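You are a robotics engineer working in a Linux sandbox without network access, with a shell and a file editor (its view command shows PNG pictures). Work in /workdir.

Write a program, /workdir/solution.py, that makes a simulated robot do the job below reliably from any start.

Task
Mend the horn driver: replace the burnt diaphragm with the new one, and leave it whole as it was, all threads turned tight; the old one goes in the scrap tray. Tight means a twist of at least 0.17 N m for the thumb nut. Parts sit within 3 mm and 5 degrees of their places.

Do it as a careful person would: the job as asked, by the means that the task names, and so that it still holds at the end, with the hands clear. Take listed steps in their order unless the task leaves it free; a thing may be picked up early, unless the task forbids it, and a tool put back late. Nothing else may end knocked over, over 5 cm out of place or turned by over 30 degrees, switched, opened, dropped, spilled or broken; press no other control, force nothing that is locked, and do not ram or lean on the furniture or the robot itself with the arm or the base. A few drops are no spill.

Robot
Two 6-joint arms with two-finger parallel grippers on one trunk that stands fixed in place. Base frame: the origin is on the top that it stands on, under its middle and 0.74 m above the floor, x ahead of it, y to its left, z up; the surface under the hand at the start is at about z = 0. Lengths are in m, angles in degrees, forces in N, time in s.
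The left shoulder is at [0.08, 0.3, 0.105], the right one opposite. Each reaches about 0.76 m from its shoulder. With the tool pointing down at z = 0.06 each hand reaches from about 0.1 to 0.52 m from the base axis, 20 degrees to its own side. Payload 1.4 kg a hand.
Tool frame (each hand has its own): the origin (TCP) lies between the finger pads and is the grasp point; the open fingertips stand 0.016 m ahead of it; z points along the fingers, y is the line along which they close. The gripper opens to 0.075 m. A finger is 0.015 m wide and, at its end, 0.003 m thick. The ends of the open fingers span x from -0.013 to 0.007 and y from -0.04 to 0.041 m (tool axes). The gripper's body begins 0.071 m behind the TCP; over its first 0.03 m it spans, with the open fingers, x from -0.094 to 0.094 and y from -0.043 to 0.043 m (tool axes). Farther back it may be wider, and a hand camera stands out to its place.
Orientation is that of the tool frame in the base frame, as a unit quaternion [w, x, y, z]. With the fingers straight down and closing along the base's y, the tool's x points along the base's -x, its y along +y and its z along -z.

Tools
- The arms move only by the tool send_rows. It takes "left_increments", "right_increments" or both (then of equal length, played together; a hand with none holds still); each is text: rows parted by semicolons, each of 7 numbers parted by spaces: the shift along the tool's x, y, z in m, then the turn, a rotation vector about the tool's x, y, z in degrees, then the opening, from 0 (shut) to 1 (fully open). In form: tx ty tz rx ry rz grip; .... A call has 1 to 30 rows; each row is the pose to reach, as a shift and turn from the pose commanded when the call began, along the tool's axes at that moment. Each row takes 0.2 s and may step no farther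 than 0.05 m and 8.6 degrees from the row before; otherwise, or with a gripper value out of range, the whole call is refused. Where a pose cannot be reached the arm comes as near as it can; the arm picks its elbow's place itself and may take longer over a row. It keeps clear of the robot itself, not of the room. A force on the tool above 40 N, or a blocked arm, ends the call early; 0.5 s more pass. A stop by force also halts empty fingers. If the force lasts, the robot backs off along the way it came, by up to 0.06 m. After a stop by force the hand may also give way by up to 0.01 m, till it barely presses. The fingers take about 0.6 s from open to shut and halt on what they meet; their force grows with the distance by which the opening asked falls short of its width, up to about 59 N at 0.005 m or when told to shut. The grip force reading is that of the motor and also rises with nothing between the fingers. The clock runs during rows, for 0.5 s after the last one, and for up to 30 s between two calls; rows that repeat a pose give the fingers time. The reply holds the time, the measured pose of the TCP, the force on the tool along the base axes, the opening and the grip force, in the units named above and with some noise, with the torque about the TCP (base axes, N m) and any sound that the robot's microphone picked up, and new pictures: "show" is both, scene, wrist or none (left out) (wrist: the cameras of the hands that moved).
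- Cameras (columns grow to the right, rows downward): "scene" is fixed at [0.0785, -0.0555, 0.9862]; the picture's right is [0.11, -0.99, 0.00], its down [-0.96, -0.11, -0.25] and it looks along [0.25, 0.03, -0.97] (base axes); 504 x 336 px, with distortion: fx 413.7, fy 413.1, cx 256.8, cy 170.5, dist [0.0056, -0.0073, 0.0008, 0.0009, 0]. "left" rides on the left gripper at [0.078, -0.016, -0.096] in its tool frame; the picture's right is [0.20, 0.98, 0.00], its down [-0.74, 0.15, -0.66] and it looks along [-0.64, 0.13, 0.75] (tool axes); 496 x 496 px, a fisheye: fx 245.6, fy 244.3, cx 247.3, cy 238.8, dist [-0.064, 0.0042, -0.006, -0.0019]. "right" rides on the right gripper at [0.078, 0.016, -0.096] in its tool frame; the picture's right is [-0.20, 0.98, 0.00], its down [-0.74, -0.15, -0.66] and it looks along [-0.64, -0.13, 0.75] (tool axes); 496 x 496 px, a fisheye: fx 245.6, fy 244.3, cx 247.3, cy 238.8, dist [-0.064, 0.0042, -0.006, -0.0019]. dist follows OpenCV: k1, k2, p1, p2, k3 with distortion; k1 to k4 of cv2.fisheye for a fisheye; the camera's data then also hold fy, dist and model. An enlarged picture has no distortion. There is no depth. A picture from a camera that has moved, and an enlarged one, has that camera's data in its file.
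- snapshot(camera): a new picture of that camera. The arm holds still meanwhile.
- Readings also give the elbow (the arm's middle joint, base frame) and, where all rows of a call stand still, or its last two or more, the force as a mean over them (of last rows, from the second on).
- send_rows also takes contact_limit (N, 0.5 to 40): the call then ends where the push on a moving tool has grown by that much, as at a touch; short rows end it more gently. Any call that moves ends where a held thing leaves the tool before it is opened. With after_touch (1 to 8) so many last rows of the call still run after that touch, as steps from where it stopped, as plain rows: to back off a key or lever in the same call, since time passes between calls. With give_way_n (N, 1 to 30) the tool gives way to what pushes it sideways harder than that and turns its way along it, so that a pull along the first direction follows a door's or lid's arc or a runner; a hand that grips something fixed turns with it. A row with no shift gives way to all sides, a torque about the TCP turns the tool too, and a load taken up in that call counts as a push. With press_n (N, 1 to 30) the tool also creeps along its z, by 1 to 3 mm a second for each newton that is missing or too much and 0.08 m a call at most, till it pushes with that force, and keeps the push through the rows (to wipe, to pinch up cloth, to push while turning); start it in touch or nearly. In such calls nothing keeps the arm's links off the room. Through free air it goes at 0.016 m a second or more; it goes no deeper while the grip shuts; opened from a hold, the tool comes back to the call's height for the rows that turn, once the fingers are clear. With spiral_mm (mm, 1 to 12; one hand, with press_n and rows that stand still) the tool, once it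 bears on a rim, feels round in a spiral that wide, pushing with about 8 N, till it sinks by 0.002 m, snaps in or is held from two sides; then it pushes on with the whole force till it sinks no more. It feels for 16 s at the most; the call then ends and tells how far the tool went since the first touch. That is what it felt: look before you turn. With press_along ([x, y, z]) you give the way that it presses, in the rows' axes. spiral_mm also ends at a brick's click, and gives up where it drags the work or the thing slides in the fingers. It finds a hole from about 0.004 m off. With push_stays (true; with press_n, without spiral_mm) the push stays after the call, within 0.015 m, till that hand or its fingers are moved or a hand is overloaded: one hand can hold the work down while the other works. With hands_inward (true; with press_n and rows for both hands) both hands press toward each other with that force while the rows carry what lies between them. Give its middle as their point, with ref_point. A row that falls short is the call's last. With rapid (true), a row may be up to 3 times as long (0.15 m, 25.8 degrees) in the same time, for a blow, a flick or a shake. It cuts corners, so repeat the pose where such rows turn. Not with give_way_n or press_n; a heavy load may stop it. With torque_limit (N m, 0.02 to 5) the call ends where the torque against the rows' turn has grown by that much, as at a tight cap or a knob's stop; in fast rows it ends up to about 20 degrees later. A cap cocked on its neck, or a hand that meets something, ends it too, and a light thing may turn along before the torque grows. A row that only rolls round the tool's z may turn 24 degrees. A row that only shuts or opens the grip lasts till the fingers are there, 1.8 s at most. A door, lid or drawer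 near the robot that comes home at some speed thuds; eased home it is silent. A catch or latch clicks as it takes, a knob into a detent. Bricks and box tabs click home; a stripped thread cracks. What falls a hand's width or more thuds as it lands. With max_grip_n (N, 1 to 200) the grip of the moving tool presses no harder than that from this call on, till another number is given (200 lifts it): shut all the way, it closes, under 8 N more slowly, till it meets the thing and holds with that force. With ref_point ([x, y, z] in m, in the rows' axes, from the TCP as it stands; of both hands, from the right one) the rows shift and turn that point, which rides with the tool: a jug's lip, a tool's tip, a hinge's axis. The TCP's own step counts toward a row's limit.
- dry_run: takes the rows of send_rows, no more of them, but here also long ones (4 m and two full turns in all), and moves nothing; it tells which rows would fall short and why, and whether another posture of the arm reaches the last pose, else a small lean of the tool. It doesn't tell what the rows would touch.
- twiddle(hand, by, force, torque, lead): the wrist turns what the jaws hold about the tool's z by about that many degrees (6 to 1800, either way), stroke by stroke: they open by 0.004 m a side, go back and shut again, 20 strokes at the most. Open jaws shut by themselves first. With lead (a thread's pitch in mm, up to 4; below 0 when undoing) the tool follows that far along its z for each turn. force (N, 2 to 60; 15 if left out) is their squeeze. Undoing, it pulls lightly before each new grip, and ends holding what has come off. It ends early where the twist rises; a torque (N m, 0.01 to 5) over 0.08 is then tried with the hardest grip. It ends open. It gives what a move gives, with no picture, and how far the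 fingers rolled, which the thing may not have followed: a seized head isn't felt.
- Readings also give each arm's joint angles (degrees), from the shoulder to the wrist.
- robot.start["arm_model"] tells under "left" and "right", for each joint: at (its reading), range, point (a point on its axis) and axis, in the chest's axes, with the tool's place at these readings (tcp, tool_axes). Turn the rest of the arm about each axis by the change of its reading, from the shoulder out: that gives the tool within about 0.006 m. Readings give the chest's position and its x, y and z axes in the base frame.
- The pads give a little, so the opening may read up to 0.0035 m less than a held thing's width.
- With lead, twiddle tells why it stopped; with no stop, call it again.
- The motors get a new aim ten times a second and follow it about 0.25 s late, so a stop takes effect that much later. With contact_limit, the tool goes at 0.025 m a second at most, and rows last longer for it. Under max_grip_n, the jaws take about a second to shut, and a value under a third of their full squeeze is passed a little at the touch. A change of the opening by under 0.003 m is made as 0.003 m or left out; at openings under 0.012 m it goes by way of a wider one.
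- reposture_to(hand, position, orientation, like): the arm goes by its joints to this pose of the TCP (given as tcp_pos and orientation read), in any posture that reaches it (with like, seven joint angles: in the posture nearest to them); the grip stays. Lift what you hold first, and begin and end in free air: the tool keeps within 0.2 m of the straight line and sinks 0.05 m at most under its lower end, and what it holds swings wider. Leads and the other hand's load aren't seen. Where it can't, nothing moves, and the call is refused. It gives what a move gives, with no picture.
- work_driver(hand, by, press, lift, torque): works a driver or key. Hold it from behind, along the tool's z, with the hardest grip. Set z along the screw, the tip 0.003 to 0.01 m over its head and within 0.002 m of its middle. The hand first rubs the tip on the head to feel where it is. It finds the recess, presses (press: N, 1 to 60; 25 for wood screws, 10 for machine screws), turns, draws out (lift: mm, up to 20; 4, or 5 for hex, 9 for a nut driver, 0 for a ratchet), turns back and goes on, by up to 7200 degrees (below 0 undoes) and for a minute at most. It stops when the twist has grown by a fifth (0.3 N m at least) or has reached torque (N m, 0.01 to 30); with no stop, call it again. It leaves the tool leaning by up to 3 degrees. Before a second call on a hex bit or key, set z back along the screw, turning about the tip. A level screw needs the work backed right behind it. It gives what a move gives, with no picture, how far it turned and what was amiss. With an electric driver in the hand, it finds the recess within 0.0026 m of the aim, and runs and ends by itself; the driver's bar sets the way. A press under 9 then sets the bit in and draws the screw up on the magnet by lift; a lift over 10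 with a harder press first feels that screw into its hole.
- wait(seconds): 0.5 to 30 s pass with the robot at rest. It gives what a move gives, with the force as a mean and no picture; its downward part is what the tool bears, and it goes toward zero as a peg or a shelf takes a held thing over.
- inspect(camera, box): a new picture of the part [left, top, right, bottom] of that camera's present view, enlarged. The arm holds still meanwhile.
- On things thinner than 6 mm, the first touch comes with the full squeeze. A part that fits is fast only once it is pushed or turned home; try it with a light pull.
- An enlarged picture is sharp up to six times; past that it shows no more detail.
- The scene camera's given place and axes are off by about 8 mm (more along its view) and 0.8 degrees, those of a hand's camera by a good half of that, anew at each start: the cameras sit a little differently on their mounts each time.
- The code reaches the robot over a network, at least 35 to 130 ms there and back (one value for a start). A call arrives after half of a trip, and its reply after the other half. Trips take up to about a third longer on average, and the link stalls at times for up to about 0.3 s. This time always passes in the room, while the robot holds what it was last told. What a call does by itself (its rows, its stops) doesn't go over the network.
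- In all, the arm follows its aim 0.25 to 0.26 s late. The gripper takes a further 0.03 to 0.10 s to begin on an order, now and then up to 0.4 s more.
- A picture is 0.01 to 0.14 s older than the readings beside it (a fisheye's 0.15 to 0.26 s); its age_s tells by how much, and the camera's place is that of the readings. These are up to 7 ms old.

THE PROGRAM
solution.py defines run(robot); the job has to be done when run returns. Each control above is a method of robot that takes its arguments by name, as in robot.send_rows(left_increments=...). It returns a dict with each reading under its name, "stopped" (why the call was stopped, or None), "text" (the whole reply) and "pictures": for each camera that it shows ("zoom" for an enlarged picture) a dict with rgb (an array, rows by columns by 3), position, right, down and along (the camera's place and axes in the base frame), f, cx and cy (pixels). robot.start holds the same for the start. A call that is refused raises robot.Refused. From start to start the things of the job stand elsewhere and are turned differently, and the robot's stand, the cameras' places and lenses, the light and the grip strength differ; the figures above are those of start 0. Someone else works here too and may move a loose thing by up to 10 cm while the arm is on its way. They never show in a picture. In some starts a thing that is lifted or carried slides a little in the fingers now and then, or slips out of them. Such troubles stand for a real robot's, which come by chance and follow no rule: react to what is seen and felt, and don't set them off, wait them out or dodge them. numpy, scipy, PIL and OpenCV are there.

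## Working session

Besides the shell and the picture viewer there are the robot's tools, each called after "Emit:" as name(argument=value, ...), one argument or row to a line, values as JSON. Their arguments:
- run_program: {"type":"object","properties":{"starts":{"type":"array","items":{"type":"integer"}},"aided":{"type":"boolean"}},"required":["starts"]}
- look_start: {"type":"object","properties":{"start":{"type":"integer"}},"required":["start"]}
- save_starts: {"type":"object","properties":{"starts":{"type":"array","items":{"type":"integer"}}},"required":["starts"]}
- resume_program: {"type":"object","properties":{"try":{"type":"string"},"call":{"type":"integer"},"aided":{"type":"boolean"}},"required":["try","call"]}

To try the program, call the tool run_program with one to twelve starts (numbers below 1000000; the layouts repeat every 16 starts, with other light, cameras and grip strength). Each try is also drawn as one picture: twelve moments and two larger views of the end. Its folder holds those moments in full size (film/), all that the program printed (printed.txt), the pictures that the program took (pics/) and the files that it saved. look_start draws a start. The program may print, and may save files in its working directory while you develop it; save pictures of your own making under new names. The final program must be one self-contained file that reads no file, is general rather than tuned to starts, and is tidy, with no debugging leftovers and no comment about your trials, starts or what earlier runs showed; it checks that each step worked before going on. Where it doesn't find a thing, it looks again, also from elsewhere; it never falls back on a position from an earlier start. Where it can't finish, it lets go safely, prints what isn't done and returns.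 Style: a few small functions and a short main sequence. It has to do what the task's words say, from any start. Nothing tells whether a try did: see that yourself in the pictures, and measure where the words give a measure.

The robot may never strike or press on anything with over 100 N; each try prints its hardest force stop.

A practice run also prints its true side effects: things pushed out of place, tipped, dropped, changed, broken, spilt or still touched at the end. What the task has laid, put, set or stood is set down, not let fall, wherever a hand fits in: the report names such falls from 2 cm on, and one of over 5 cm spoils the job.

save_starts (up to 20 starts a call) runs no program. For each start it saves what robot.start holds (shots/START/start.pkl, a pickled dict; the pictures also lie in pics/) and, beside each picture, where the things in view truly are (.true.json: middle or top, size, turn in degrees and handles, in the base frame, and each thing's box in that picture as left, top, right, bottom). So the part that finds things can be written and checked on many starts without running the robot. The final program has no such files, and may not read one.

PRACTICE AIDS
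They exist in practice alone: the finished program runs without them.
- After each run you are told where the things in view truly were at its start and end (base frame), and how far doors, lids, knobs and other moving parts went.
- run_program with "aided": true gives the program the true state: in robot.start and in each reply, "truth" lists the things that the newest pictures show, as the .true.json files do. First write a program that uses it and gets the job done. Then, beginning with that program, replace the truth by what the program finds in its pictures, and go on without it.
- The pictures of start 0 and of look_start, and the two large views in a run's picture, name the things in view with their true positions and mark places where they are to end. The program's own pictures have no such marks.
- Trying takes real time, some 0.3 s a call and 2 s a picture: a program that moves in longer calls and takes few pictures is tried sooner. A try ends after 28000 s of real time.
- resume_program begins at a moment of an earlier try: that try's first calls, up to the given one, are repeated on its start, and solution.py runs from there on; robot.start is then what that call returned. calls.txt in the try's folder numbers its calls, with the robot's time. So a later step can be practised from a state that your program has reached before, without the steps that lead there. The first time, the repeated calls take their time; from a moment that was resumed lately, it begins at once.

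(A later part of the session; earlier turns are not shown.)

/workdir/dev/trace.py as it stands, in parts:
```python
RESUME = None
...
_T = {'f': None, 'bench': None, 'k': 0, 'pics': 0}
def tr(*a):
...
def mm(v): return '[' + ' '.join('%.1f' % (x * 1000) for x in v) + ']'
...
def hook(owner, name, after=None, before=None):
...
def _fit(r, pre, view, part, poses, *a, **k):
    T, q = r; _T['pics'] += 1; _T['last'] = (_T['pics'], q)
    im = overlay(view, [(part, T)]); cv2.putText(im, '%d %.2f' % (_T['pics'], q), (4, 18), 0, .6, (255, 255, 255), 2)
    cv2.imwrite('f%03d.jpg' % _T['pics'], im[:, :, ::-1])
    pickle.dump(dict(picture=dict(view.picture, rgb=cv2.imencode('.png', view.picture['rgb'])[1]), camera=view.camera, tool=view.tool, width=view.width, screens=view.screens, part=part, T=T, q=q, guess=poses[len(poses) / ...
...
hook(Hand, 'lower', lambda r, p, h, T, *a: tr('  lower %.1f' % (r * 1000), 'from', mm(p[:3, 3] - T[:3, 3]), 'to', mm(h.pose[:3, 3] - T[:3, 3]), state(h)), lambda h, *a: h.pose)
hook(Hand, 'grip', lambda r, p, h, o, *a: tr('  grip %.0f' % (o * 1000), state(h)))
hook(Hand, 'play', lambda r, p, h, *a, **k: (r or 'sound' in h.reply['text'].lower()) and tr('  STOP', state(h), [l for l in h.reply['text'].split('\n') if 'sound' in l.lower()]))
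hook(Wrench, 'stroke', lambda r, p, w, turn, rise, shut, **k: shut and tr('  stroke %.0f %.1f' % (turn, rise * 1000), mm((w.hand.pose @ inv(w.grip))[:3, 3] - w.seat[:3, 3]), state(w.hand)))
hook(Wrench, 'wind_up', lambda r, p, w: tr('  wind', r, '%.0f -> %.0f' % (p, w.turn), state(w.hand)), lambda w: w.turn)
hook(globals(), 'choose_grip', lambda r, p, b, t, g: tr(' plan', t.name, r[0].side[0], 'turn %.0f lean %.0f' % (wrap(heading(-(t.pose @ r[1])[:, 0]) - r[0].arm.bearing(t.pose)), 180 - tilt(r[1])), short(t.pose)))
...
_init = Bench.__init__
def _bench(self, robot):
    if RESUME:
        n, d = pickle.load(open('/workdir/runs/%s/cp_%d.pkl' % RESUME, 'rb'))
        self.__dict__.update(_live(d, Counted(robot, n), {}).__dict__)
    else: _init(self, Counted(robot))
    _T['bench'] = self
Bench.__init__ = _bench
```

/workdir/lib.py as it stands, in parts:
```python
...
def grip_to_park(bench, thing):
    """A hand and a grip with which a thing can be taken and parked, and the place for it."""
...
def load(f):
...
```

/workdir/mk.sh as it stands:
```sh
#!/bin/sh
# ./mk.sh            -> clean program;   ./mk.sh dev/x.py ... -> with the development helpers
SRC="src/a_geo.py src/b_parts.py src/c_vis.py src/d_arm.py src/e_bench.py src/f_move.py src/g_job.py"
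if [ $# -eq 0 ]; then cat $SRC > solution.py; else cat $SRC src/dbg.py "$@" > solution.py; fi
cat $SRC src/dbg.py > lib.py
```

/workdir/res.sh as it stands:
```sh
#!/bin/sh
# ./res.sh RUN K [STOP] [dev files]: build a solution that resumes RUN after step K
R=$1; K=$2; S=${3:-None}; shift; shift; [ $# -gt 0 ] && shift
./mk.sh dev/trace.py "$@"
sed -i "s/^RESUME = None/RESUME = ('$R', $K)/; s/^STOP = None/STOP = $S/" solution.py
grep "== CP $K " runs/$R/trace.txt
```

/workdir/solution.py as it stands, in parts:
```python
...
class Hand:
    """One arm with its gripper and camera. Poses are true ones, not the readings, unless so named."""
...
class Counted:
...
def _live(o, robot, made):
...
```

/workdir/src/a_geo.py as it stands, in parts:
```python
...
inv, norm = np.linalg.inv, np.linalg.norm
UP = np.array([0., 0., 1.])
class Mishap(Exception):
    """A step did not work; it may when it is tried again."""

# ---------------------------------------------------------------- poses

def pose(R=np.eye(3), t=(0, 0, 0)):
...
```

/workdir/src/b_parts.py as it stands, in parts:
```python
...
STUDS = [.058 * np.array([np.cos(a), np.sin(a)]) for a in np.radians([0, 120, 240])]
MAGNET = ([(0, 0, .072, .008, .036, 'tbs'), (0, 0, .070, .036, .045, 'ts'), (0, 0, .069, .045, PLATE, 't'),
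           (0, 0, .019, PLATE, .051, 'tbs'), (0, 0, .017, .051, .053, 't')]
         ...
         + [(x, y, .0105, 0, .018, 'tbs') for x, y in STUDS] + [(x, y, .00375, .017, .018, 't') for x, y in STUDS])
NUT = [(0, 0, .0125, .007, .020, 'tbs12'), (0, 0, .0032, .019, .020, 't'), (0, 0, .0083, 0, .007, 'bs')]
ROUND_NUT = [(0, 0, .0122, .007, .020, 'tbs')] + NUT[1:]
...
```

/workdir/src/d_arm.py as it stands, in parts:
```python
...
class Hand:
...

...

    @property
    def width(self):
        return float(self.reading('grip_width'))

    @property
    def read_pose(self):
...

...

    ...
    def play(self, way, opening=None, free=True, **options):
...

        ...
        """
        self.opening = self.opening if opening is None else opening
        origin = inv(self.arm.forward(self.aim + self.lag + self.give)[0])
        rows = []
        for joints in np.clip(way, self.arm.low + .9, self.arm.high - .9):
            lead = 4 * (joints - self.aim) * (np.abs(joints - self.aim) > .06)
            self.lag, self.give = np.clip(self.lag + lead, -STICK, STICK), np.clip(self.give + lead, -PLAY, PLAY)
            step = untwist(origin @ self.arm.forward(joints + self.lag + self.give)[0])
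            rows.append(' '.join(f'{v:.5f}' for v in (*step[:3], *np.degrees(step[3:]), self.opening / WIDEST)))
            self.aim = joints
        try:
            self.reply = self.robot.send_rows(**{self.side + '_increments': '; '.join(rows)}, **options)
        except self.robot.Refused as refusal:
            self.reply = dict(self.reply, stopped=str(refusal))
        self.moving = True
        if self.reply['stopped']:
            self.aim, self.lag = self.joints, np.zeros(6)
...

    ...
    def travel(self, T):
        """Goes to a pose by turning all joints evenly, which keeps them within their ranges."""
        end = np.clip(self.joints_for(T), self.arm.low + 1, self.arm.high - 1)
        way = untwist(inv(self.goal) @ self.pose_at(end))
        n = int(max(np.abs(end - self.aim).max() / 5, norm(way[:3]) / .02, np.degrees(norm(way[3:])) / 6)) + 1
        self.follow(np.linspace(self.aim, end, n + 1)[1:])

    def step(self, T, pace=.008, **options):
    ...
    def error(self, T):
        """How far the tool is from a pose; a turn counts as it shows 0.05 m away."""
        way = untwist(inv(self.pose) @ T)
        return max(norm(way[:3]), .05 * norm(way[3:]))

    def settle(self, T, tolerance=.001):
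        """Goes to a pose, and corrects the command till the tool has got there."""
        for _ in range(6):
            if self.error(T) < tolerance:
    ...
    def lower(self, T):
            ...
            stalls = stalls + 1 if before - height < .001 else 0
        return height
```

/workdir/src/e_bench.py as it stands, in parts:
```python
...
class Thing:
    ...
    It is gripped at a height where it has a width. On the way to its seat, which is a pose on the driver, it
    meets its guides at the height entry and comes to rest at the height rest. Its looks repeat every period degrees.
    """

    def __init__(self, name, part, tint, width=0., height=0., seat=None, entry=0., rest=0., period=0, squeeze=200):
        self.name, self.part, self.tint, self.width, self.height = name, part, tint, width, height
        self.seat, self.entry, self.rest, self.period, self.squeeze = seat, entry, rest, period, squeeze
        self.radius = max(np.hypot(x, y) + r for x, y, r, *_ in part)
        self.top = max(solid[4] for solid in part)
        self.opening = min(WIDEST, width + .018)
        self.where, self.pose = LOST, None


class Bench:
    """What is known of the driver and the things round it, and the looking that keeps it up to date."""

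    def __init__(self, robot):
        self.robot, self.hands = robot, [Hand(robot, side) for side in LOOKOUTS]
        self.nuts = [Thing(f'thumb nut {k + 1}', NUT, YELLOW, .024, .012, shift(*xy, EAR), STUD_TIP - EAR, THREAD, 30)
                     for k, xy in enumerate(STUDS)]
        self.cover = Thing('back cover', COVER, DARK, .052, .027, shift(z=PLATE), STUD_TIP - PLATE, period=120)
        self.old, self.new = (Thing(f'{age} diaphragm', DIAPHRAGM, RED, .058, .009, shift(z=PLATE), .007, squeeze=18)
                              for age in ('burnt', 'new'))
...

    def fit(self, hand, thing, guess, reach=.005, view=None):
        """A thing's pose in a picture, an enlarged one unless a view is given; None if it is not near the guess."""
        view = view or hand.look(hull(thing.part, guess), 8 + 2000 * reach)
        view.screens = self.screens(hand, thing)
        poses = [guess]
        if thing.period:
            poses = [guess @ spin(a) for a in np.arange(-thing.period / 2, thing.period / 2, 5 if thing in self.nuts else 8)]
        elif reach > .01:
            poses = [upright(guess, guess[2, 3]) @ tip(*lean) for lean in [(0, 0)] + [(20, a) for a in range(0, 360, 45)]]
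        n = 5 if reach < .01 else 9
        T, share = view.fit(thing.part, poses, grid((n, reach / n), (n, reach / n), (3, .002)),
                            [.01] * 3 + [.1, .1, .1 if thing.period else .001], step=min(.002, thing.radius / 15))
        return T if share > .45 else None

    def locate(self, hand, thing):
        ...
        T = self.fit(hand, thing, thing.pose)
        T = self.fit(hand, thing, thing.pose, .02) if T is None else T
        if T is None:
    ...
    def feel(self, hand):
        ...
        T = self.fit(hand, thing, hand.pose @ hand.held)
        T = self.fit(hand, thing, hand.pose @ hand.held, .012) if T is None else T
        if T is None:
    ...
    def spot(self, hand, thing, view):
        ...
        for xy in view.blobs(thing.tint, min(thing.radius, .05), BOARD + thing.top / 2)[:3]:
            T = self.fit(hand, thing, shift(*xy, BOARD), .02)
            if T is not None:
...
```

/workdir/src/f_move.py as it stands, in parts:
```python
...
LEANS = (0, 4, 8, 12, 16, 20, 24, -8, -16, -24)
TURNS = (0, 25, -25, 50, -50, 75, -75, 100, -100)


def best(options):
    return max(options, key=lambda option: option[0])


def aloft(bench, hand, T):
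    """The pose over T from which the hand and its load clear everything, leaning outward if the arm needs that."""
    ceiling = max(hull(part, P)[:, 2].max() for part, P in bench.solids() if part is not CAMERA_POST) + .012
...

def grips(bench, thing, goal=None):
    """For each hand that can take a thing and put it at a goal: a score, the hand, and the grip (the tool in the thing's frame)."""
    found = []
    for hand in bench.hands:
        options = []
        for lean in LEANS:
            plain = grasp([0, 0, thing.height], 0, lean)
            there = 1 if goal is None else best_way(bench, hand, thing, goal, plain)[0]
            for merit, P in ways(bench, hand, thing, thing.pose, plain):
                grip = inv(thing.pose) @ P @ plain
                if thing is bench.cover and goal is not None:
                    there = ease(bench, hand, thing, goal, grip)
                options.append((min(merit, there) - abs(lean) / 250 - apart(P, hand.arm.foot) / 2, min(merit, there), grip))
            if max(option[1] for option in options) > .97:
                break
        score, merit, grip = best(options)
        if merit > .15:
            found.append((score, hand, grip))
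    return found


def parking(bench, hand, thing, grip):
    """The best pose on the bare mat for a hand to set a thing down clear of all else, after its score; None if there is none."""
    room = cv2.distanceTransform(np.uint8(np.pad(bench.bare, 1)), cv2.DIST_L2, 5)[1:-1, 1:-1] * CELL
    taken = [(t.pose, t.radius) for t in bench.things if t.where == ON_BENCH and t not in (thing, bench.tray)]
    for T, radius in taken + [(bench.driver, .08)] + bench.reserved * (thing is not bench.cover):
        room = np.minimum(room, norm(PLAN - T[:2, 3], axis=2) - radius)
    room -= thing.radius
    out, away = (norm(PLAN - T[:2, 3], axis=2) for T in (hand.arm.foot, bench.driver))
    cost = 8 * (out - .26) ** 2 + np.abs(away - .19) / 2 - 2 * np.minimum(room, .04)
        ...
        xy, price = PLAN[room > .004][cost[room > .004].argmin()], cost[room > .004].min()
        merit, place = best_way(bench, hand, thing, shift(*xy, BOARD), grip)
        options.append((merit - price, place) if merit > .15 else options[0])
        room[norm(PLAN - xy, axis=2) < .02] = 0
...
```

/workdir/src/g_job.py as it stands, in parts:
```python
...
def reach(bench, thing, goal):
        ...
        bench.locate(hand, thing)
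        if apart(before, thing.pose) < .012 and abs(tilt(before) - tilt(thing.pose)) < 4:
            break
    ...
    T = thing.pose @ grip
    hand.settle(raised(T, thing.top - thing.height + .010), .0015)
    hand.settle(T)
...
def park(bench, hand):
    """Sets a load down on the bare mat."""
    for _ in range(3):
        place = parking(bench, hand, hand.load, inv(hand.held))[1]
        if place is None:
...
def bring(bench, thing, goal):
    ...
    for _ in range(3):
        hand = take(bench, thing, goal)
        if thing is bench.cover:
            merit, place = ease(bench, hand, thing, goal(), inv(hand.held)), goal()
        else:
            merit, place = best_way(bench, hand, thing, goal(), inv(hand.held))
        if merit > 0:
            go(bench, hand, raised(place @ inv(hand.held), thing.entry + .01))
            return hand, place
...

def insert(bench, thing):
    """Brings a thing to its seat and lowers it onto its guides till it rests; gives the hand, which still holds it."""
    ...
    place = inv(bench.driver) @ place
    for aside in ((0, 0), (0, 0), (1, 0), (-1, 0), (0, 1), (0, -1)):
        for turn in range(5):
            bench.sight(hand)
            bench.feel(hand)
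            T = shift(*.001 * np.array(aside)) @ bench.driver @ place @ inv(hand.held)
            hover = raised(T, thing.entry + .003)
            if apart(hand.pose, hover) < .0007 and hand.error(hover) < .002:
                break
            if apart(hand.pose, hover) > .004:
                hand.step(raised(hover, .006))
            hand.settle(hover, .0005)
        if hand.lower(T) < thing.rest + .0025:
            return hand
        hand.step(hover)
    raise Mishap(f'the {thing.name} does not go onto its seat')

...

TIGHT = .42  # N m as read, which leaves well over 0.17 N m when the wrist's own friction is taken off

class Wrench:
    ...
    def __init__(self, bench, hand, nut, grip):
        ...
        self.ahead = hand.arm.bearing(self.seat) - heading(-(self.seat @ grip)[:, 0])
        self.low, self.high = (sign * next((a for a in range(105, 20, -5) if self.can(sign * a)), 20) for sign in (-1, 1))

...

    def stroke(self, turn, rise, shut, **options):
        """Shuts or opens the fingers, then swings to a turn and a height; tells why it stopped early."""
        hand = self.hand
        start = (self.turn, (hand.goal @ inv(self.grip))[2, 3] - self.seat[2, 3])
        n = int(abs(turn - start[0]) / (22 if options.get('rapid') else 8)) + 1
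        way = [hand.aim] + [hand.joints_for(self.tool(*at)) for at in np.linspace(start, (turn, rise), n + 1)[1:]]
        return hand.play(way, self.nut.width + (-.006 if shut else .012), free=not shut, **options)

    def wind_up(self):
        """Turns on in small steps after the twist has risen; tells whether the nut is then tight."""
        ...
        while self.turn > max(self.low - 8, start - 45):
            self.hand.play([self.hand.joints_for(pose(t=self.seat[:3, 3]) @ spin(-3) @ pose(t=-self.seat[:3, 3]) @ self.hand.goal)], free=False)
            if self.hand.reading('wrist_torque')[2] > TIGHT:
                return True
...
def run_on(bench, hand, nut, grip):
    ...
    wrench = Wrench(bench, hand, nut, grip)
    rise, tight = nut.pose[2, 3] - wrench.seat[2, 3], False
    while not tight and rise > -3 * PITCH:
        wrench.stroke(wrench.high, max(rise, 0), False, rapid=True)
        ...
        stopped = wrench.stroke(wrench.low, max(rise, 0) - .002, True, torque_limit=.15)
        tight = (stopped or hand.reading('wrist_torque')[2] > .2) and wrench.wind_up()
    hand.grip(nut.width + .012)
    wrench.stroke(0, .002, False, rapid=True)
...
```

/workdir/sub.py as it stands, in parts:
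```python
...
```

```bash
cd /workdir; python3 - <<'E'
from sub import sub
sub('b_parts.py',"[(0, 0, .072, .008, .036, 'tbs'), (0, 0, .070, .036, .045, 'ts'),","[(0, 0, .072, .011, .0355, 'tbs'), (0, 0, .070, .037, .045, 'tbs'),")
sub('b_parts.py',"NUT = [(0, 0, .0125, .007, .020, 'tbs12'), (0, 0, .0032, .019, .020, 't'), (0, 0, .0083, 0, .007, 'bs')]",
 "NUT = [(0, 0, .01255, .007, .020, 'tbs12'), (0, 0, .008, 0, .007, 'bs'), (0, 0, .0033, 0, .020, 'tb')]")

# arm
sub('d_arm.py','''        self.opening = self.opening if opening is None else opening
        origin = inv(self.arm.forward(self.aim + self.lag + self.give)[0])
        rows = []
        for joints in np.clip(way, self.arm.low + .9, self.arm.high - .9):
            lead = 4 * (joints - self.aim) * (np.abs(joints - self.aim) > .06)
            self.lag, self.give = np.clip(self.lag + lead, -STICK, STICK), np.clip(self.give + lead, -PLAY, PLAY)
            step = untwist(origin @ self.arm.forward(joints + self.lag + self.give)[0])
            rows.append(' '.join(f'{v:.5f}' for v in (*step[:3], *np.degrees(step[3:]), self.opening / WIDEST)))
            self.aim = joints
        try:
            self.reply = self.robot.send_rows(**{self.side + '_increments': '; '.join(rows)}, **options)
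        except self.robot.Refused as refusal:
            self.reply = dict(self.reply, stopped=str(refusal))
        self.moving = True
''','''        opening, aim, lag, give, rows = opening or self.opening, self.aim, self.lag, self.give, []
        origin = inv(self.arm.forward(aim + lag + give)[0])
        for joints in np.clip(way, self.arm.low + .9, self.arm.high - .9):
            lead = 4 * (joints - aim) * (np.abs(joints - aim) > .06)
            aim, lag, give = joints, np.clip(lag + lead, -STICK, STICK), np.clip(give + lead, -PLAY, PLAY)
            step = untwist(origin @ self.arm.forward(aim + lag + give)[0])
            rows.append(' '.join(f'{v:.5f}' for v in (*step[:3], *np.degrees(step[3:]), opening / WIDEST)))
        try:
            self.reply = self.robot.send_rows(**{self.side + '_increments': '; '.join(rows)}, **options)
        except self.robot.Refused as refusal:
            raise Mishap(f'a move was refused: {refusal}') from None
        self.opening, self.aim, self.lag, self.give, self.moving = opening, aim, lag, give, True
''')
sub('d_arm.py','''        """Goes to a pose by turning all joints evenly, which keeps them within their ranges."""
        end = np.clip(self.joints_for(T), self.arm.low + 1, self.arm.high - 1)
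        way = untwist(inv(self.goal) @ self.pose_at(end))
        n = int(max(np.abs(end - self.aim).max() / 5, norm(way[:3]) / .02, np.degrees(norm(way[3:])) / 6)) + 1
        self.follow(np.linspace(self.aim, end, n + 1)[1:])
''','''        """Goes to a pose by turning all joints evenly, which keeps them within their ranges, and without dipping."""
        end = np.clip(self.joints_for(T), self.arm.low + 1, self.arm.high - 1)
        poses = [self.pose_at(joints) for joints in np.linspace(self.aim, end, 11)]
        steps = 10 * np.array([untwist(inv(A) @ B) for A, B in zip(poses, poses[1:])])
        n = int(max(*np.abs(end - self.aim) / 5, *norm(steps[:, :3], axis=1) / .02, *norm(steps[:, 3:], axis=1) / .11)) + 1
        poses = [self.pose_at(joints) for joints in np.linspace(self.aim, end, n + 1)]
        heights = np.linspace(poses[0][2, 3], poses[-1][2, 3], n + 1)
        self.follow([self.joints_for(raised(P, max(0, z - P[2, 3]))) for P, z in zip(poses, heights)][1:])
''')
sub('d_arm.py','''        """How far the tool is from a pose; a turn counts as it shows 0.05 m away."""
        way = untwist(inv(self.pose) @ T)
        return max(norm(way[:3]), .05 * norm(way[3:]))

    def settle(self, T, tolerance=.001):
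        """Goes to a pose, and corrects the command till the tool has got there."""
        for _ in range(6):''','''        """How far the tool is from a pose; height counts half, and a turn as it shows 0.04 m away."""
        here = self.pose
        return max(apart(here, T), abs(here[2, 3] - T[2, 3]) / 2, .04 * norm(untwist(inv(here) @ T)[3:]))

    def settle(self, T, tolerance=.0012):
        """Goes to a pose, and corrects the command till the tool has got there."""
        for _ in range(5):''')
sub('d_arm.py','''        return height
''','''        return height

    def wiggle(self, T, radius):
        """Goes once round a pose on a level circle."""
        self.follow([self.joints_for(shift(*radius * np.array([np.cos(a), np.sin(a)])) @ T) for a in np.arange(13) * np.pi / 5], free=False)
''')

# bench
sub('e_bench.py','''    meets its guides at the height entry and comes to rest at the height rest. Its looks repeat every period degrees.
    """

    def __init__(self, name, part, tint, width=0., height=0., seat=None, entry=0., rest=0., period=0, squeeze=200):
        self.name, self.part, self.tint, self.width, self.height = name, part, tint, width, height
        self.seat, self.entry, self.rest, self.period, self.squeeze = seat, entry, rest, period, squeeze
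''','''    meets its guides at the height entry and comes to rest at the height rest. It looks different at each of its
    turns, and may lie on the bench at any of its tilts.
    """

    def __init__(self, name, part, tint, width=0., height=0., seat=None, entry=0., rest=0., turns=(0,), tilts=(0,), squeeze=200):
        self.name, self.part, self.tint, self.width, self.height = name, part, tint, width, height
        self.seat, self.entry, self.rest, self.turns, self.tilts, self.squeeze = seat, entry, rest, turns, tilts, squeeze
''')
sub('e_bench.py','''        self.where, self.pose = LOST, None
''','''        self.where, self.pose = LOST, None

    def stances(self, T):
        """For each of its tilts, the poses that the thing may have with its middle where it is at a pose."""
        middle = shift(*apply(T, [0, 0, self.height])) @ spin(heading(T[:, 0]))
        return [[middle @ spin(turn) @ tip(lean) @ spin(15 * (lean == 90)) @ shift(z=-self.height)
                 for turn in (range(0, 360, 20) if lean % 180 else self.turns)] for lean in self.tilts]
''')
sub('e_bench.py','''STUD_TIP - EAR, THREAD, 30)
                     for k''','''STUD_TIP - EAR, THREAD,
                           range(-15, 15, 5), (0, 90, 180)) for k''')
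sub('e_bench.py',"STUD_TIP - PLATE, period=120)","STUD_TIP - PLATE, turns=range(-56, 60, 8))")
sub('e_bench.py',".007, squeeze=18)",".007, tilts=(0, 20), squeeze=18)")
sub('e_bench.py','''    def fit(self, hand, thing, guess, reach=.005, view=None):
        """A thing's pose in a picture, an enlarged one unless a view is given; None if it is not near the guess."""
        view = view or hand.look(hull(thing.part, guess), 8 + 2000 * reach)
        view.screens = self.screens(hand, thing)
        poses = [guess]
        if thing.period:
            poses = [guess @ spin(a) for a in np.arange(-thing.period / 2, thing.period / 2, 5 if thing in self.nuts else 8)]
        elif reach > .01:
            poses = [upright(guess, guess[2, 3]) @ tip(*lean) for lean in [(0, 0)] + [(20, a) for a in range(0, 360, 45)]]
        n = 5 if reach < .01 else 9
        T, share = view.fit(thing.part, poses, grid((n, reach / n), (n, reach / n), (3, .002)),
                            [.01] * 3 + [.1, .1, .1 if thing.period else .001], step=min(.002, thing.radius / 15))
        return T if share > .45 else None
''','''    def fit(self, hand, thing, guess, wide=False):
        """A thing's pose in an enlarged picture; None if it is not near the guess or, in a wide search, round about."""
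        view = hand.look(hull(thing.part, guess), 48 if wide else 18)
        view.screens = self.screens(hand, thing)
        groups = [[guess @ spin(turn) for turn in thing.turns]]
        if wide and thing is hand.load:
            groups = [[view.tool @ tip(lean) @ inv(view.tool) @ T for T in groups[0]] for lean in (0, -15, 15)]
        elif wide:
            groups = thing.stances(guess)
        shifts = grid((9, .0022), (9, .0022), (3, .003)) if wide else grid((5, .001), (5, .001), (3, .002))
        slack = [.01] * 3 + [.1, .1, .1 if len(thing.turns) > 1 else .001]
        share, T = best(view.fit(thing.part, poses, shifts, slack, min(.002, thing.radius / 15))[::-1] for poses in groups)
        return T if share > .48 else None
''')
sub('e_bench.py',"T = self.fit(hand, thing, thing.pose, .02) if","T = self.fit(hand, thing, thing.pose, wide=True) if")
sub('e_bench.py',"hand.pose @ hand.held, .012) if","hand.pose @ hand.held, wide=True) if")
sub('e_bench.py',"shift(*xy, BOARD), .02)","shift(*xy, BOARD), wide=True)")
sub('f_move.py','''def best(options):
    return max(options, key=lambda option: option[0])


''','')
sub('a_geo.py','''# ---------------------------------------------------------------- poses
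''','''def best(options):
    return max(options, key=lambda option: option[0])


# ---------------------------------------------------------------- poses
''')

# moving
sub('f_move.py','''TURNS = (0, 25, -25, 50, -50, 75, -75, 100, -100)
''','''TURNS = (0, 25, -25, 50, -50, 75, -75, 100, -100)
STEEPEST = 36  # the most that the tool can lean with its fingers at the mat
''')
sub('f_move.py','''def grips(bench, thing, goal=None):
    """For each hand that can take a thing and put it at a goal: a score, the hand, and the grip (the tool in the thing's frame)."""
    found = []
    for hand in bench.hands:
        options = []
        for lean in LEANS:
            plain = grasp([0, 0, thing.height], 0, lean)
            there = 1 if goal is None else best_way(bench, hand, thing, goal, plain)[0]
            for merit, P in ways(bench, hand, thing, thing.pose, plain):
                grip = inv(thing.pose) @ P @ plain
                if thing is bench.cover and goal is not None:
                    there = ease(bench, hand, thing, goal, grip)
                options.append((min(merit, there) - abs(lean) / 250 - apart(P, hand.arm.foot) / 2, min(merit, there), grip))
            if max(option[1] for option in options) > .97:
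                break
        score, merit, grip = best(options)
        if merit > .15:
            found.append((score, hand, grip))
    return found
''','''def plain_grips(bench, hand, thing, goal):
    """Grips from above, each after its merit at the thing's place and at the goal."""
    for lean in LEANS:
        plain, merits = grasp([0, 0, thing.height], 0, lean), []
        there = 1 if goal is None else best_way(bench, hand, thing, goal, plain)[0]
        for merit, P in ways(bench, hand, thing, thing.pose, plain):
            grip = inv(thing.pose) @ P @ plain
            if thing is bench.cover and goal is not None:
                there = ease(bench, hand, thing, goal, grip)
            merits.append(min(merit, there))
            yield merits[-1], grip
        if max(merits) > .97:
            break


def righting_grips(bench, hand, thing):
    """Grips across a thing that has fallen over, each after its merit."""
    middle, axis = apply(thing.pose, [0, 0, thing.height + .001]) + .001 * UP, thing.pose[:3, 2]
    for yaw in heading(axis) + np.arange(0, 360, 30):
        for lean in range(-STEEPEST, STEEPEST + 1, 6):
            grip = inv(thing.pose) @ grasp(middle, yaw, lean)
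            if abs(grip[2, 1]) < .2:
                yield ease(bench, hand, thing, thing.pose, grip), grip


def grips(bench, thing, goal=None):
    """For each hand that can take a thing and put it at a goal: a score, the hand, and the grip (the tool in the thing's frame)."""
    fallen, found = tilt(thing.pose) > 45, []
    for hand in bench.hands:
        options = righting_grips(bench, hand, thing) if fallen else plain_grips(bench, hand, thing, goal)
        options = [(merit + tilt(grip) / (12 if fallen else 250) - apart(thing.pose, hand.arm.foot) / 2, hand, grip)
                   for merit, grip in options if merit > .15]
        found += [best(options)] if options else []
    return found
''')
sub('f_move.py','''    """The best pose on the bare mat for a hand to set a thing down clear of all else, after its score; None if there is none."""
''','''    """The best pose on the bare mat for a hand to set a thing down clear of all else, after its score; None if there is none.

    A thing that was picked up lying is set down as nearly upright as the tool can lean, and rocks onto its foot.
    """
    tipped = tip(max(0, 180 - tilt(grip) - STEEPEST), heading(grip[:, 2]))
    tipped = raised(tipped, -hull(thing.part, tipped)[:, 2].min())
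''')
sub('f_move.py','''shift(*xy, BOARD), grip)
        options.append((merit - price, place)''','''shift(*xy, BOARD), tipped @ grip)
        options.append((merit - price, place @ tipped)''')

# job
sub('g_job.py',"abs(tilt(before) - tilt(thing.pose)) < 4:","norm(before[:3, 2] - thing.pose[:3, 2]) < .09:")
sub('g_job.py',"thing.top - thing.height + .010), .0015)","thing.top - thing.height + .010), .002)")
sub('g_job.py','''    for _ in range(3):
        hand = take(bench, thing, goal)''','''    for _ in range(5):
        hand = take(bench, thing, goal)''')
sub('g_job.py',"        if merit > 0:\n            go(","        if merit > 0 and tilt(hand.held) > 150:\n            go(")
sub('g_job.py','''def insert(bench, thing):''','''def work_in(hand, T):
    """Lowers a load onto its guides, with a widening wiggle where it catches; tells whether it came to rest."""
    height, home = hand.lower(T), hand.load.rest + .0025
    for radius in np.arange(.0015, .006, .001):
        if height < home:
            break
        hand.wiggle(raised(T, height - .003), radius)
        if hand.pose[2, 3] - T[2, 3] < height - .0012:
            height = hand.lower(T)
    return height < home


def insert(bench, thing):''')
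sub('g_job.py','''    for aside in ((0, 0), (0, 0), (1, 0), (-1, 0), (0, 1), (0, -1)):
        for turn in range(5):
            bench.sight(hand)
            bench.feel(hand)
            T = shift(*.001 * np.array(aside)) @ bench.driver @ place @ inv(hand.held)
            hover = raised(T, thing.entry + .003)
            if apart(hand.pose, hover) < .0007 and hand.error(hover) < .002:
                break
            if apart(hand.pose, hover) > .004:
                hand.step(raised(hover, .006))
            hand.settle(hover, .0005)
        if hand.lower(T) < thing.rest + .0025:
            return hand
        hand.step(hover)
''','''    for aside in ((0, 0), (0, 0), (1, 1), (-1, -1), (1, -1), (-1, 1)):
        for _ in range(4):
            bench.sight(hand)
            bench.feel(hand)
            T = shift(*.001 * np.array(aside)) @ bench.driver @ place @ inv(hand.held)
            hover = raised(T, thing.entry + .004)
            off = hand.error(hover)
            if apart(hand.pose, hover) > .004:
                hand.step(raised(hover, .006))
            hand.settle(hover, .0008)
            if off < .0025:
                break
        if work_in(hand, T):
            return hand
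        hand.step(raised(hover, .002), pace=.004)
''')
sub('g_job.py',"TIGHT = .42  # N m as read, which leaves well over 0.17 N m when the wrist's own friction is taken off",
 "TIGHT = .36  # N m over the wrist's own drag: twice what is asked, since the reading is coarse")
sub('g_job.py',"range(105, 20, -5)","range(90, 20, -5)")
sub('g_job.py',"(22 if options.get('rapid') else 8)","(20 if options.get('rapid') else 6.5)")
sub('g_job.py','''        return hand.play(way, self.nut.width + (-.006 if shut else .012), free=not shut, **options)

    def wind_up(self):''','''        stopped = hand.play(way, self.nut.width + (-.006 if shut else .012), free=not shut, **options)
        if stopped and 'torque' not in stopped:
            raise Mishap(f'the {hand.side} hand was stopped: {stopped}')
        return bool(stopped)

    def wind_up(self, drag):''')
sub('g_job.py',"then swings to a turn and a height; tells why it stopped early.","then swings to a turn and a height; tells whether the twist ended that early.")
sub('g_job.py','''            self.hand.play([self.hand.joints_for(pose(t=self.seat[:3, 3]) @ spin(-3) @ pose(t=-self.seat[:3, 3]) @ self.hand.goal)], free=False)
            if self.hand.reading('wrist_torque')[2] > TIGHT:''','''            self.hand.step(self.seat @ spin(-3) @ inv(self.seat) @ self.hand.goal, free=False)
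            if self.twist > drag + TIGHT:''')
sub('g_job.py','''    def stroke(self, turn''','''    @property
    def twist(self):
        return self.hand.reading('wrist_torque')[2]

    def stroke(self, turn''')
sub('g_job.py',"    rise, tight = nut.pose[2, 3] - wrench.seat[2, 3], False\n","    rise, tight, drags = nut.pose[2, 3] - wrench.seat[2, 3], False, [.1]\n")
sub('g_job.py','''        tight = (stopped or hand.reading('wrist_torque')[2] > .2) and wrench.wind_up()
''','''        if stopped or wrench.twist > np.median(drags) + .15:
            tight = wrench.wind_up(np.median(drags))
        else:
            drags.append(wrench.twist)
''')
sub('g_job.py','''    take(bench, thing, goal)
    find(bench, bench.tray)
    set_down(bench, *bring(bench, thing, goal))
    find(bench, bench.tray)
    if apart(thing.pose, bench.tray.pose) > .03:
''','''    def in_tray():
        return thing.where == ON_BENCH and apart(thing.pose, bench.tray.pose) < .03

    if thing.where == LOST:
        find(bench, thing)
    if not in_tray():
        take(bench, thing, goal)
        find(bench, bench.tray)
        set_down(bench, *bring(bench, thing, goal))
    find(bench, bench.tray)
    if not in_tray():
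''')
s=open('dev/trace.py').read()
s=s.replace("hook(Wrench, 'wind_up', lambda r, p, w: tr(","hook(Wrench, 'wind_up', lambda r, p, w, d: tr('  drag %.2f' % d, ").replace("lambda w: w.turn)","lambda w, d: w.turn)")
s=s.replace("hook(Hand, 'grip',","hook(Hand, 'wiggle', lambda r, p, h, T, rad: tr('  wiggle %.1f' % (rad * 1000), mm(h.pose[:3, 3] - T[:3, 3])))\nhook(Hand, 'grip',")
s=s.replace("T, q = r; _T['pics'] += 1; _T['last'] = (_T['pics'], q)","T, q = r; _T['pics'] += 1\n    if _T.get('view') is not view or q > _T['last'][1]: _T['last'] = (_T['pics'], q)\n    _T['view'] = view")
open('dev/trace.py','w').write(s)
E
./mk.sh; cat t21.py | head -50
```

```text
from t20 import *
def world(s):
    class R: start=pickle.load(open('shots/%d/start.pkl'%s,'rb'))
    b=Bench(R); T=truth(s); m=T['horn driver magnet']
    b.put_driver(shift(*m['centre'][:2],BOARD)@spin(m['yaw']+90))
    n=T['new diaphragm']; tl=n['tilt']
    b.new.where=ON_BENCH; b.new.pose=shift(*n['centre'])@tip(tl,180)@shift(z=-.0105)
    t=T['scrap tray']; b.tray.where=ON_BENCH; b.tray.pose=shift(*t['centre'][:2],BOARD)@spin(t['yaw'])
    mid=np.array([.32 if t['centre'][0]>.36 else .27,-.02])
    b.bare=(np.abs(PLAN-mid)<[.144,.30]).all(2)&~(np.abs(PLAN-t['centre'][:2])<[.055,.065]).all(2)
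    return b
def desc(h,T):
    return '%s r%.2f turn%+4.0f lean%3.0f m%2.0f'%(h.side[0],apart(T,h.arm.foot),wrap(heading(-T[:3,0])-h.arm.bearing(T)),180-tilt(T),h.margin(T))
def dip(b,h,t,g,A,B):
    h.load,h.held,h.opening=t,inv(g),t.width; w=t.where; t.where=IN_HAND
    P,Q=aloft(b,h,A@g),aloft(b,h,B@g); q0,q1=h.joints_for(P),h.joints_for(Q)
    bulk=np.vstack([gripper(t.width),hull(t.part,inv(g))])
    d=min(min(distance(apply(h.pose_at(q),bulk),*s) for s in b.solids()) for q in np.linspace(q0,q1,15))
    h.load=None;t.where=w
    return 'aloft m%.0f/%.0f gap%.0f'%(h.margin(P),h.margin(Q),d*1000)
if __name__=='__main__':
  for s in map(int,sys.argv[1:]):
    b=world(s); t0=time.time()
    b.reserved=[(grip_to_park(b,b.cover)[2],b.cover.radius)]
    print('start',s,b.driver[:2,3])
    for t in (*b.nuts,b.cover):
        h,g,P=grip_to_park(b,t); ex=''
        if t in b.nuts: w=Wrench(b,h,t,g); ex='%d..%d'%(w.low,w.high)
        print('  ',t.name[-5:],desc(h,t.pose@g),ex,'->',P[:2,3],desc(h,P@g),dip(b,h,t,g,t.pose,P))
        t.where,t.pose=ON_BENCH,P
    for t,goal in ((b.old,raised(b.tray.pose,TRAY_FLOOR)),(b.new,b.driver@b.new.seat),(b.cover,b.driver@b.cover.seat))+tuple((n,b.driver@n.seat) for n in b.nuts):
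        G=grips(b,t,goal)
        if not G: print('  ',t.name,'NO DIRECT GRIP'); h,g,P=grip_to_park(b,t); print('     via',desc(h,t.pose@g),P[:2,3]); t.pose=P; G=grips(b,t,goal)
        h,g=best(G)[1:]; m,P=best_way(b,h,t,goal,g) if t is not b.cover else (ease(b,h,t,goal,g),goal)
        if t in (b.old,b.new,b.cover) or m<.9: print('  ',t.name[:5],desc(h,t.pose@g),'e%.2f'%ease(b,h,t,t.pose,g),'->',desc(h,P@g),'e%.2f'%m,dip(b,h,t,g,t.pose,P))
        t.where,t.pose=(ON_BENCH if t is b.old else ON_DRIVER),goal
    print('   %.1fs'%(time.time()-t0))
```

```bash
cd /workdir; cat > t31.py <<'E'
from t21 import *
rng=np.random.default_rng(1)
res=[]
for k in range(40):
    b=world(k%16); n=b.nuts[0]
    for t in (b.new,): t.where=LOST
    while True:
        xy=rng.uniform([.13,-.2],[.40,.25])
        if norm(xy-b.driver[:2,3])>.10 and norm(xy-b.tray.pose[:2,3])>.095: break
    lean=90 if k%5 else 180
    n.where=ON_BENCH; n.pose=shift(*xy,BOARD+(.0121 if lean==90 else .008))@spin(rng.uniform(0,360))@tip(lean)@spin(15)@shift(z=-.012)
    t0=time.time()
    try:
        h,g,P=grip_to_park(b,n)
        print(k,lean,xy,'d%.2f'%norm(xy-b.driver[:2,3]),'|',desc(h,n.pose@g),'e%.2f'%ease(b,h,n,n.pose,g),'->',desc(h,P@g),'left %.0f'%tilt(P),'%.1fs'%(time.time()-t0))
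    except Mishap as m: print(k,lean,xy,m)
E
python3 t31.py
```

```text
0 180 [0.27 0.23] d0.23 | l r0.22 turn -80 lean 36 m20 e0.95 -> l r0.26 turn +76 lean 36 m20 left 108 1.4s
1 90 [ 0.39 -0.06] d0.10 | r r0.40 turn+116 lean  0 m 8 e0.54 -> r r0.23 turn  +0 lean 36 m23 left 54 0.2s
2 90 [ 0.35 -0.02] d0.11 | l r0.43 turn-115 lean  0 m 9 e0.54 -> l r0.26 turn  +0 lean 36 m28 left 54 0.3s
3 90 [0.14 0.14] d0.27 | l r0.18 turn +80 lean 36 m15 e1.00 -> l r0.26 turn +74 lean 36 m18 left 18 0.3s
4 90 [0.22 0.15] d0.21 | l r0.21 turn -29 lean 36 m23 e1.00 -> l r0.26 turn +74 lean 36 m18 left 18 0.3s
5 180 [0.2  0.14] d0.19 | l r0.21 turn -92 lean 36 m 7 e0.95 -> l r0.27 turn +76 lean 36 m19 left 108 1.4s
6 90 [0.26 0.24] d0.28 | l r0.22 turn  +2 lean 30 m 9 e1.00 -> l r0.26 turn  +0 lean 36 m27 left 24 0.2s
7 90 [ 0.2  -0.13] d0.17 | r r0.23 turn+120 lean  6 m 4 e1.00 -> r r0.24 turn+101 lean 36 m33 left 48 0.3s
8 90 [ 0.27 -0.15] d0.12 | r r0.25 turn  +9 lean 36 m26 e1.00 -> r r0.24 turn +49 lean 36 m10 left 18 0.3s
9 90 [0.15 0.09] d0.19 | r r0.39 turn +50 lean 36 m55 e0.33 -> r r0.25 turn +99 lean 36 m33 left 18 0.2s
10 180 [0.27 0.14] d0.14 | l r0.26 turn -90 lean 36 m11 e0.95 -> l r0.25 turn +51 lean 36 m 9 left 108 1.3s
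11 90 [0.35 0.11] d0.17 | r r0.50 turn +49 lean 12 m12 e0.50 -> r r0.22 turn-101 lean 36 m33 left 42 0.2s
12 90 [0.18 0.16] d0.26 | l r0.18 turn+116 lean 36 m27 e1.00 -> l r0.25 turn  +0 lean 36 m26 left 18 0.2s
13 90 [0.15 0.18] d0.29 | l r0.15 turn  +1 lean 36 m11 e1.00 -> l r0.25 turn  +0 lean 36 m26 left 18 0.3s
14 90 [ 0.2 -0.2] d0.19 | r r0.17 turn +17 lean 36 m17 e1.00 -> r r0.24 turn +49 lean 36 m 9 left 18 0.3s
15 180 [0.32 0.18] d0.17 | l r0.29 turn -85 lean 36 m20 e0.95 -> l r0.26 turn +76 lean 36 m20 left 108 1.2s
16 90 [0.19 0.09] d0.14 | r r0.41 turn +38 lean 12 m33 e0.50 -> r r0.23 turn+101 lean 36 m33 left 42 0.2s
17 90 [ 0.39 -0.13] d0.15 | r r0.37 turn -34 lean 18 m45 e0.88 -> r r0.23 turn+100 lean 36 m33 left 36 0.2s
18 90 [ 0.37 -0.01] d0.13 | l r0.44 turn-103 lean  0 m20 e0.54 -> l r0.26 turn  +0 lean 36 m28 left 54 0.2s
19 90 [0.14 0.1 ] d0.25 | l r0.22 turn +38 lean 36 m 9 e0.99 -> l r0.26 turn  +0 lean 36 m27 left 18 0.2s
20 180 [0.35 0.2 ] d0.29 | l r0.31 turn +48 lean 36 m44 e0.95 -> l r0.25 turn +51 lean 36 m 8 left 108 1.3s
21 90 [0.2  0.15] d0.20 | l r0.20 turn+123 lean 36 m25 e1.00 -> l r0.27 turn  +0 lean 36 m28 left 18 0.2s
22 90 [ 0.35 -0.13] d0.11 | r r0.34 turn+104 lean  0 m21 e0.54 -> r r0.23 turn  +0 lean 36 m23 left 54 0.2s
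23 90 [0.22 0.11] d0.19 | l r0.24 turn -67 lean 36 m39 e1.00 -> l r0.26 turn +74 lean 36 m18 left 18 0.2s
24 90 [ 0.24 -0.2 ] d0.18 | r r0.21 turn +64 lean 12 m29 e0.21 -> r r0.25 turn  +0 lean 36 m26 left 42 0.2s
25 180 [ 0.24 -0.15] d0.21 | r r0.23 turn -21 lean 36 m23 e0.95 -> r r0.26 turn+101 lean 36 m35 left 108 1.2s
26 90 [0.23 0.13] d0.13 | l r0.25 turn+101 lean 12 m19 e0.16 -> l r0.25 turn +75 lean 36 m19 left 42 0.3s
27 90 [0.25 0.19] d0.27 | l r0.21 turn-100 lean 36 m33 e1.00 -> l r0.27 turn  +0 lean 36 m29 left 18 0.3s
28 90 [ 0.28 -0.11] d0.11 | l r0.47 turn-119 lean  6 m 1 e0.34 -> l r0.26 turn +76 lean 36 m19 left 48 0.2s
29 90 [ 0.2  -0.08] d0.14 | r r0.26 turn -31 lean  0 m33 e0.67 -> r r0.24 turn  +0 lean 36 m24 left 54 0.2s
30 180 [0.2  0.14] d0.22 | l r0.20 turn -31 lean 36 m22 e0.95 -> l r0.26 turn +76 lean 36 m20 left 108 1.2s
31 90 [ 0.16 -0.03] d0.17 | r r0.29 turn -98 lean 18 m18 e0.80 -> r r0.24 turn +50 lean 36 m 9 left 36 0.2s
32 90 [0.29 0.18] d0.17 | l r0.26 turn -70 lean  0 m33 e0.98 -> l r0.26 turn  +0 lean 36 m27 left 54 0.2s
33 90 [ 0.23 -0.15] d0.16 | r r0.23 turn +32 lean  0 m34 e0.67 -> r r0.23 turn  +0 lean 36 m23 left 54 0.2s
34 90 [0.21 0.06] d0.13 | l r0.29 turn +47 lean 12 m22 e0.28 -> l r0.26 turn  +0 lean 36 m27 left 42 0.2s
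35 180 [0.34 0.16] d0.21 | l r0.31 turn -30 lean 36 m39 e0.95 -> l r0.26 turn +76 lean 36 m19 left 108 1.2s
36 90 [0.29 0.21] d0.28 | l r0.25 turn +91 lean 36 m10 e1.00 -> l r0.26 turn +74 lean 36 m18 left 18 0.4s
37 90 [ 0.27 -0.17] d0.12 | r r0.24 turn -38 lean  6 m38 e0.23 -> r r0.18 turn-101 lean 36 m30 left 48 0.3s
38 90 [ 0.19 -0.14] d0.14 | r r0.20 turn -51 lean 36 m28 e1.00 -> r r0.23 turn -99 lean 36 m32 left 18 0.3s
39 90 [0.17 0.23] d0.32 | l r0.12 turn  -5 lean 36 m15 e1.00 -> l r0.26 turn +74 lean 36 m18 left 18 0.3s
```

```bash
cd /workdir; python3 - <<'E'
from sub import sub
sub('e_bench.py',"(0, 90, 180)) for k","(0, 58, 90, 180)) for k")
sub('e_bench.py',"spin(15 * (lean == 90))","spin(15 * (lean > 45))")
s=open('dev/trace.py').read()
a=s.index("    if RESUME:\n        n, d"); b=s.index("    else: _init")
s=s[:a]+'''    if RESUME:
        n, d = pickle.load(open('/workdir/runs/%s/cp_%d.pkl' % RESUME, 'rb'))
        old = _live(d, Counted(robot, CALL or n), {})
        real, Hand.__init__ = Hand.__init__, lambda *a: None
        _init(self, old.robot); Hand.__init__ = real
        for t, o in zip(self.things, old.things): t.where, t.pose = o.where, o.pose
        for k in ('hands', 'driver', 'found', 'bare', 'mat_hue', 'reserved'): setattr(self, k, getattr(old, k))
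        for h in self.hands if CALL else []:
            h.reply = old.robot.wait(seconds=.5); h.aim, h.lag, h.opening = h.joints, np.zeros(6), min(WIDEST, h.width)
'''+s[b:]
s=s.replace("STOP = None\n","STOP = None\nCALL = None\n")
open('dev/trace.py','w').write(s)
E
./res.sh 023_start0 10; sed -i 's/^CALL = None/CALL = 762/' solution.py
```

```text
 750 1075 == CP 10 call 750
```

Emit:
resume_program(
  try="023_start0",
  call=762,
)

```text
start 0: the program ran to its end; ended at 1291 s after 113 calls; force stops 0; side effects: none; picture: runs/027_start0/film.png
truly, at the start (base frame, m): horn driver magnet middle [0.3, 0.004, 0.05], turned -85.0 degrees; new diaphragm middle [0.147, 0.128, 0.023], turned 25.0 degrees; back cover middle [0.309, 0.005, 0.078], turned -85.0 degrees; thumb nut middle [0.358, 0.009, 0.086], turned -85.0 degrees; thumb nut middle [0.267, 0.052, 0.086], turned -85.0 degrees; thumb nut middle [0.276, -0.048, 0.086], turned -85.0 degrees; scrap top [0.33, -0.245, 0.016], turned -90.0 degrees; orange band t-shirt middle [0.394, 0.395, 0.039], its own corners (two of the hem, then the upper outer ends) [[0.396, 0.325, 0.001], [0.362, 0.404, 0.002], [0.491, 0.406, 0.001], [0.324, 0.337, 0.001]], the middle of its top edge [0.452, 0.468, 0.009], 17% lying open; scrap tray middle [0.33, -0.245, 0.025], turned -90.0 degrees; yellow patch lead middle [0.391, -0.395, 0.003]; yellow patch plug middle [0.257, -0.381, 0.007], turned -101.0 degrees; green patch lead middle [0.391, -0.46, 0.003]; yellow patch plug middle [0.257, -0.409, 0.007], turned -167.0 degrees; green patch plug middle [0.257, -0.446, 0.007], turned -127.0 degrees; green patch plug middle [0.257, -0.474, 0.007], turned -100.0 degrees; horn driver leaflet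 middle [0.599, -0.14, 0.133], turned -101.0 degrees
truly, at the end (base frame, m): horn driver magnet middle [0.3, 0.004, 0.05], turned -85.0 degrees; back cover middle [0.308, 0.004, 0.078], turned -85.0 degrees; thumb nut middle [0.358, 0.009, 0.086], turned -121.0 degrees; thumb nut middle [0.3, 0.143, 0.024], turned 43.0 degrees; thumb nut middle [0.276, -0.049, 0.086], turned -83.0 degrees; burnt diaphragm middle [0.329, -0.246, 0.027], turned -127.0 degrees; scrap top [0.33, -0.245, 0.016], turned -90.0 degrees; scrap tray middle [0.33, -0.245, 0.025], turned -90.0 degrees; orange band t-shirt middle [0.394, 0.395, 0.039], its own corners (two of the hem, then the upper outer ends) [[0.396, 0.325, 0.001], [0.362, 0.404, 0.002], [0.491, 0.406, 0.001], [0.324, 0.337, 0.001]], the middle of its top edge [0.451, 0.468, 0.009], 17% lying open; yellow patch plug middle [0.257, -0.381, 0.007], turned -101.0 degrees; yellow patch plug middle [0.257, -0.409, 0.007], turned -167.0 degrees; yellow patch lead middle [0.391, -0.395, 0.003]; green patch plug middle [0.257, -0.446, 0.007], turned -127.0 degrees; green patch plug middle [0.257, -0.474, 0.007], turned -100.0 degrees; green patch lead middle [0.391, -0.46, 0.003]; red patch lead middle [0.05, 0.445, 0.003]
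the thumb nut 3 is not where it was; trying again
The driver is mended.
```

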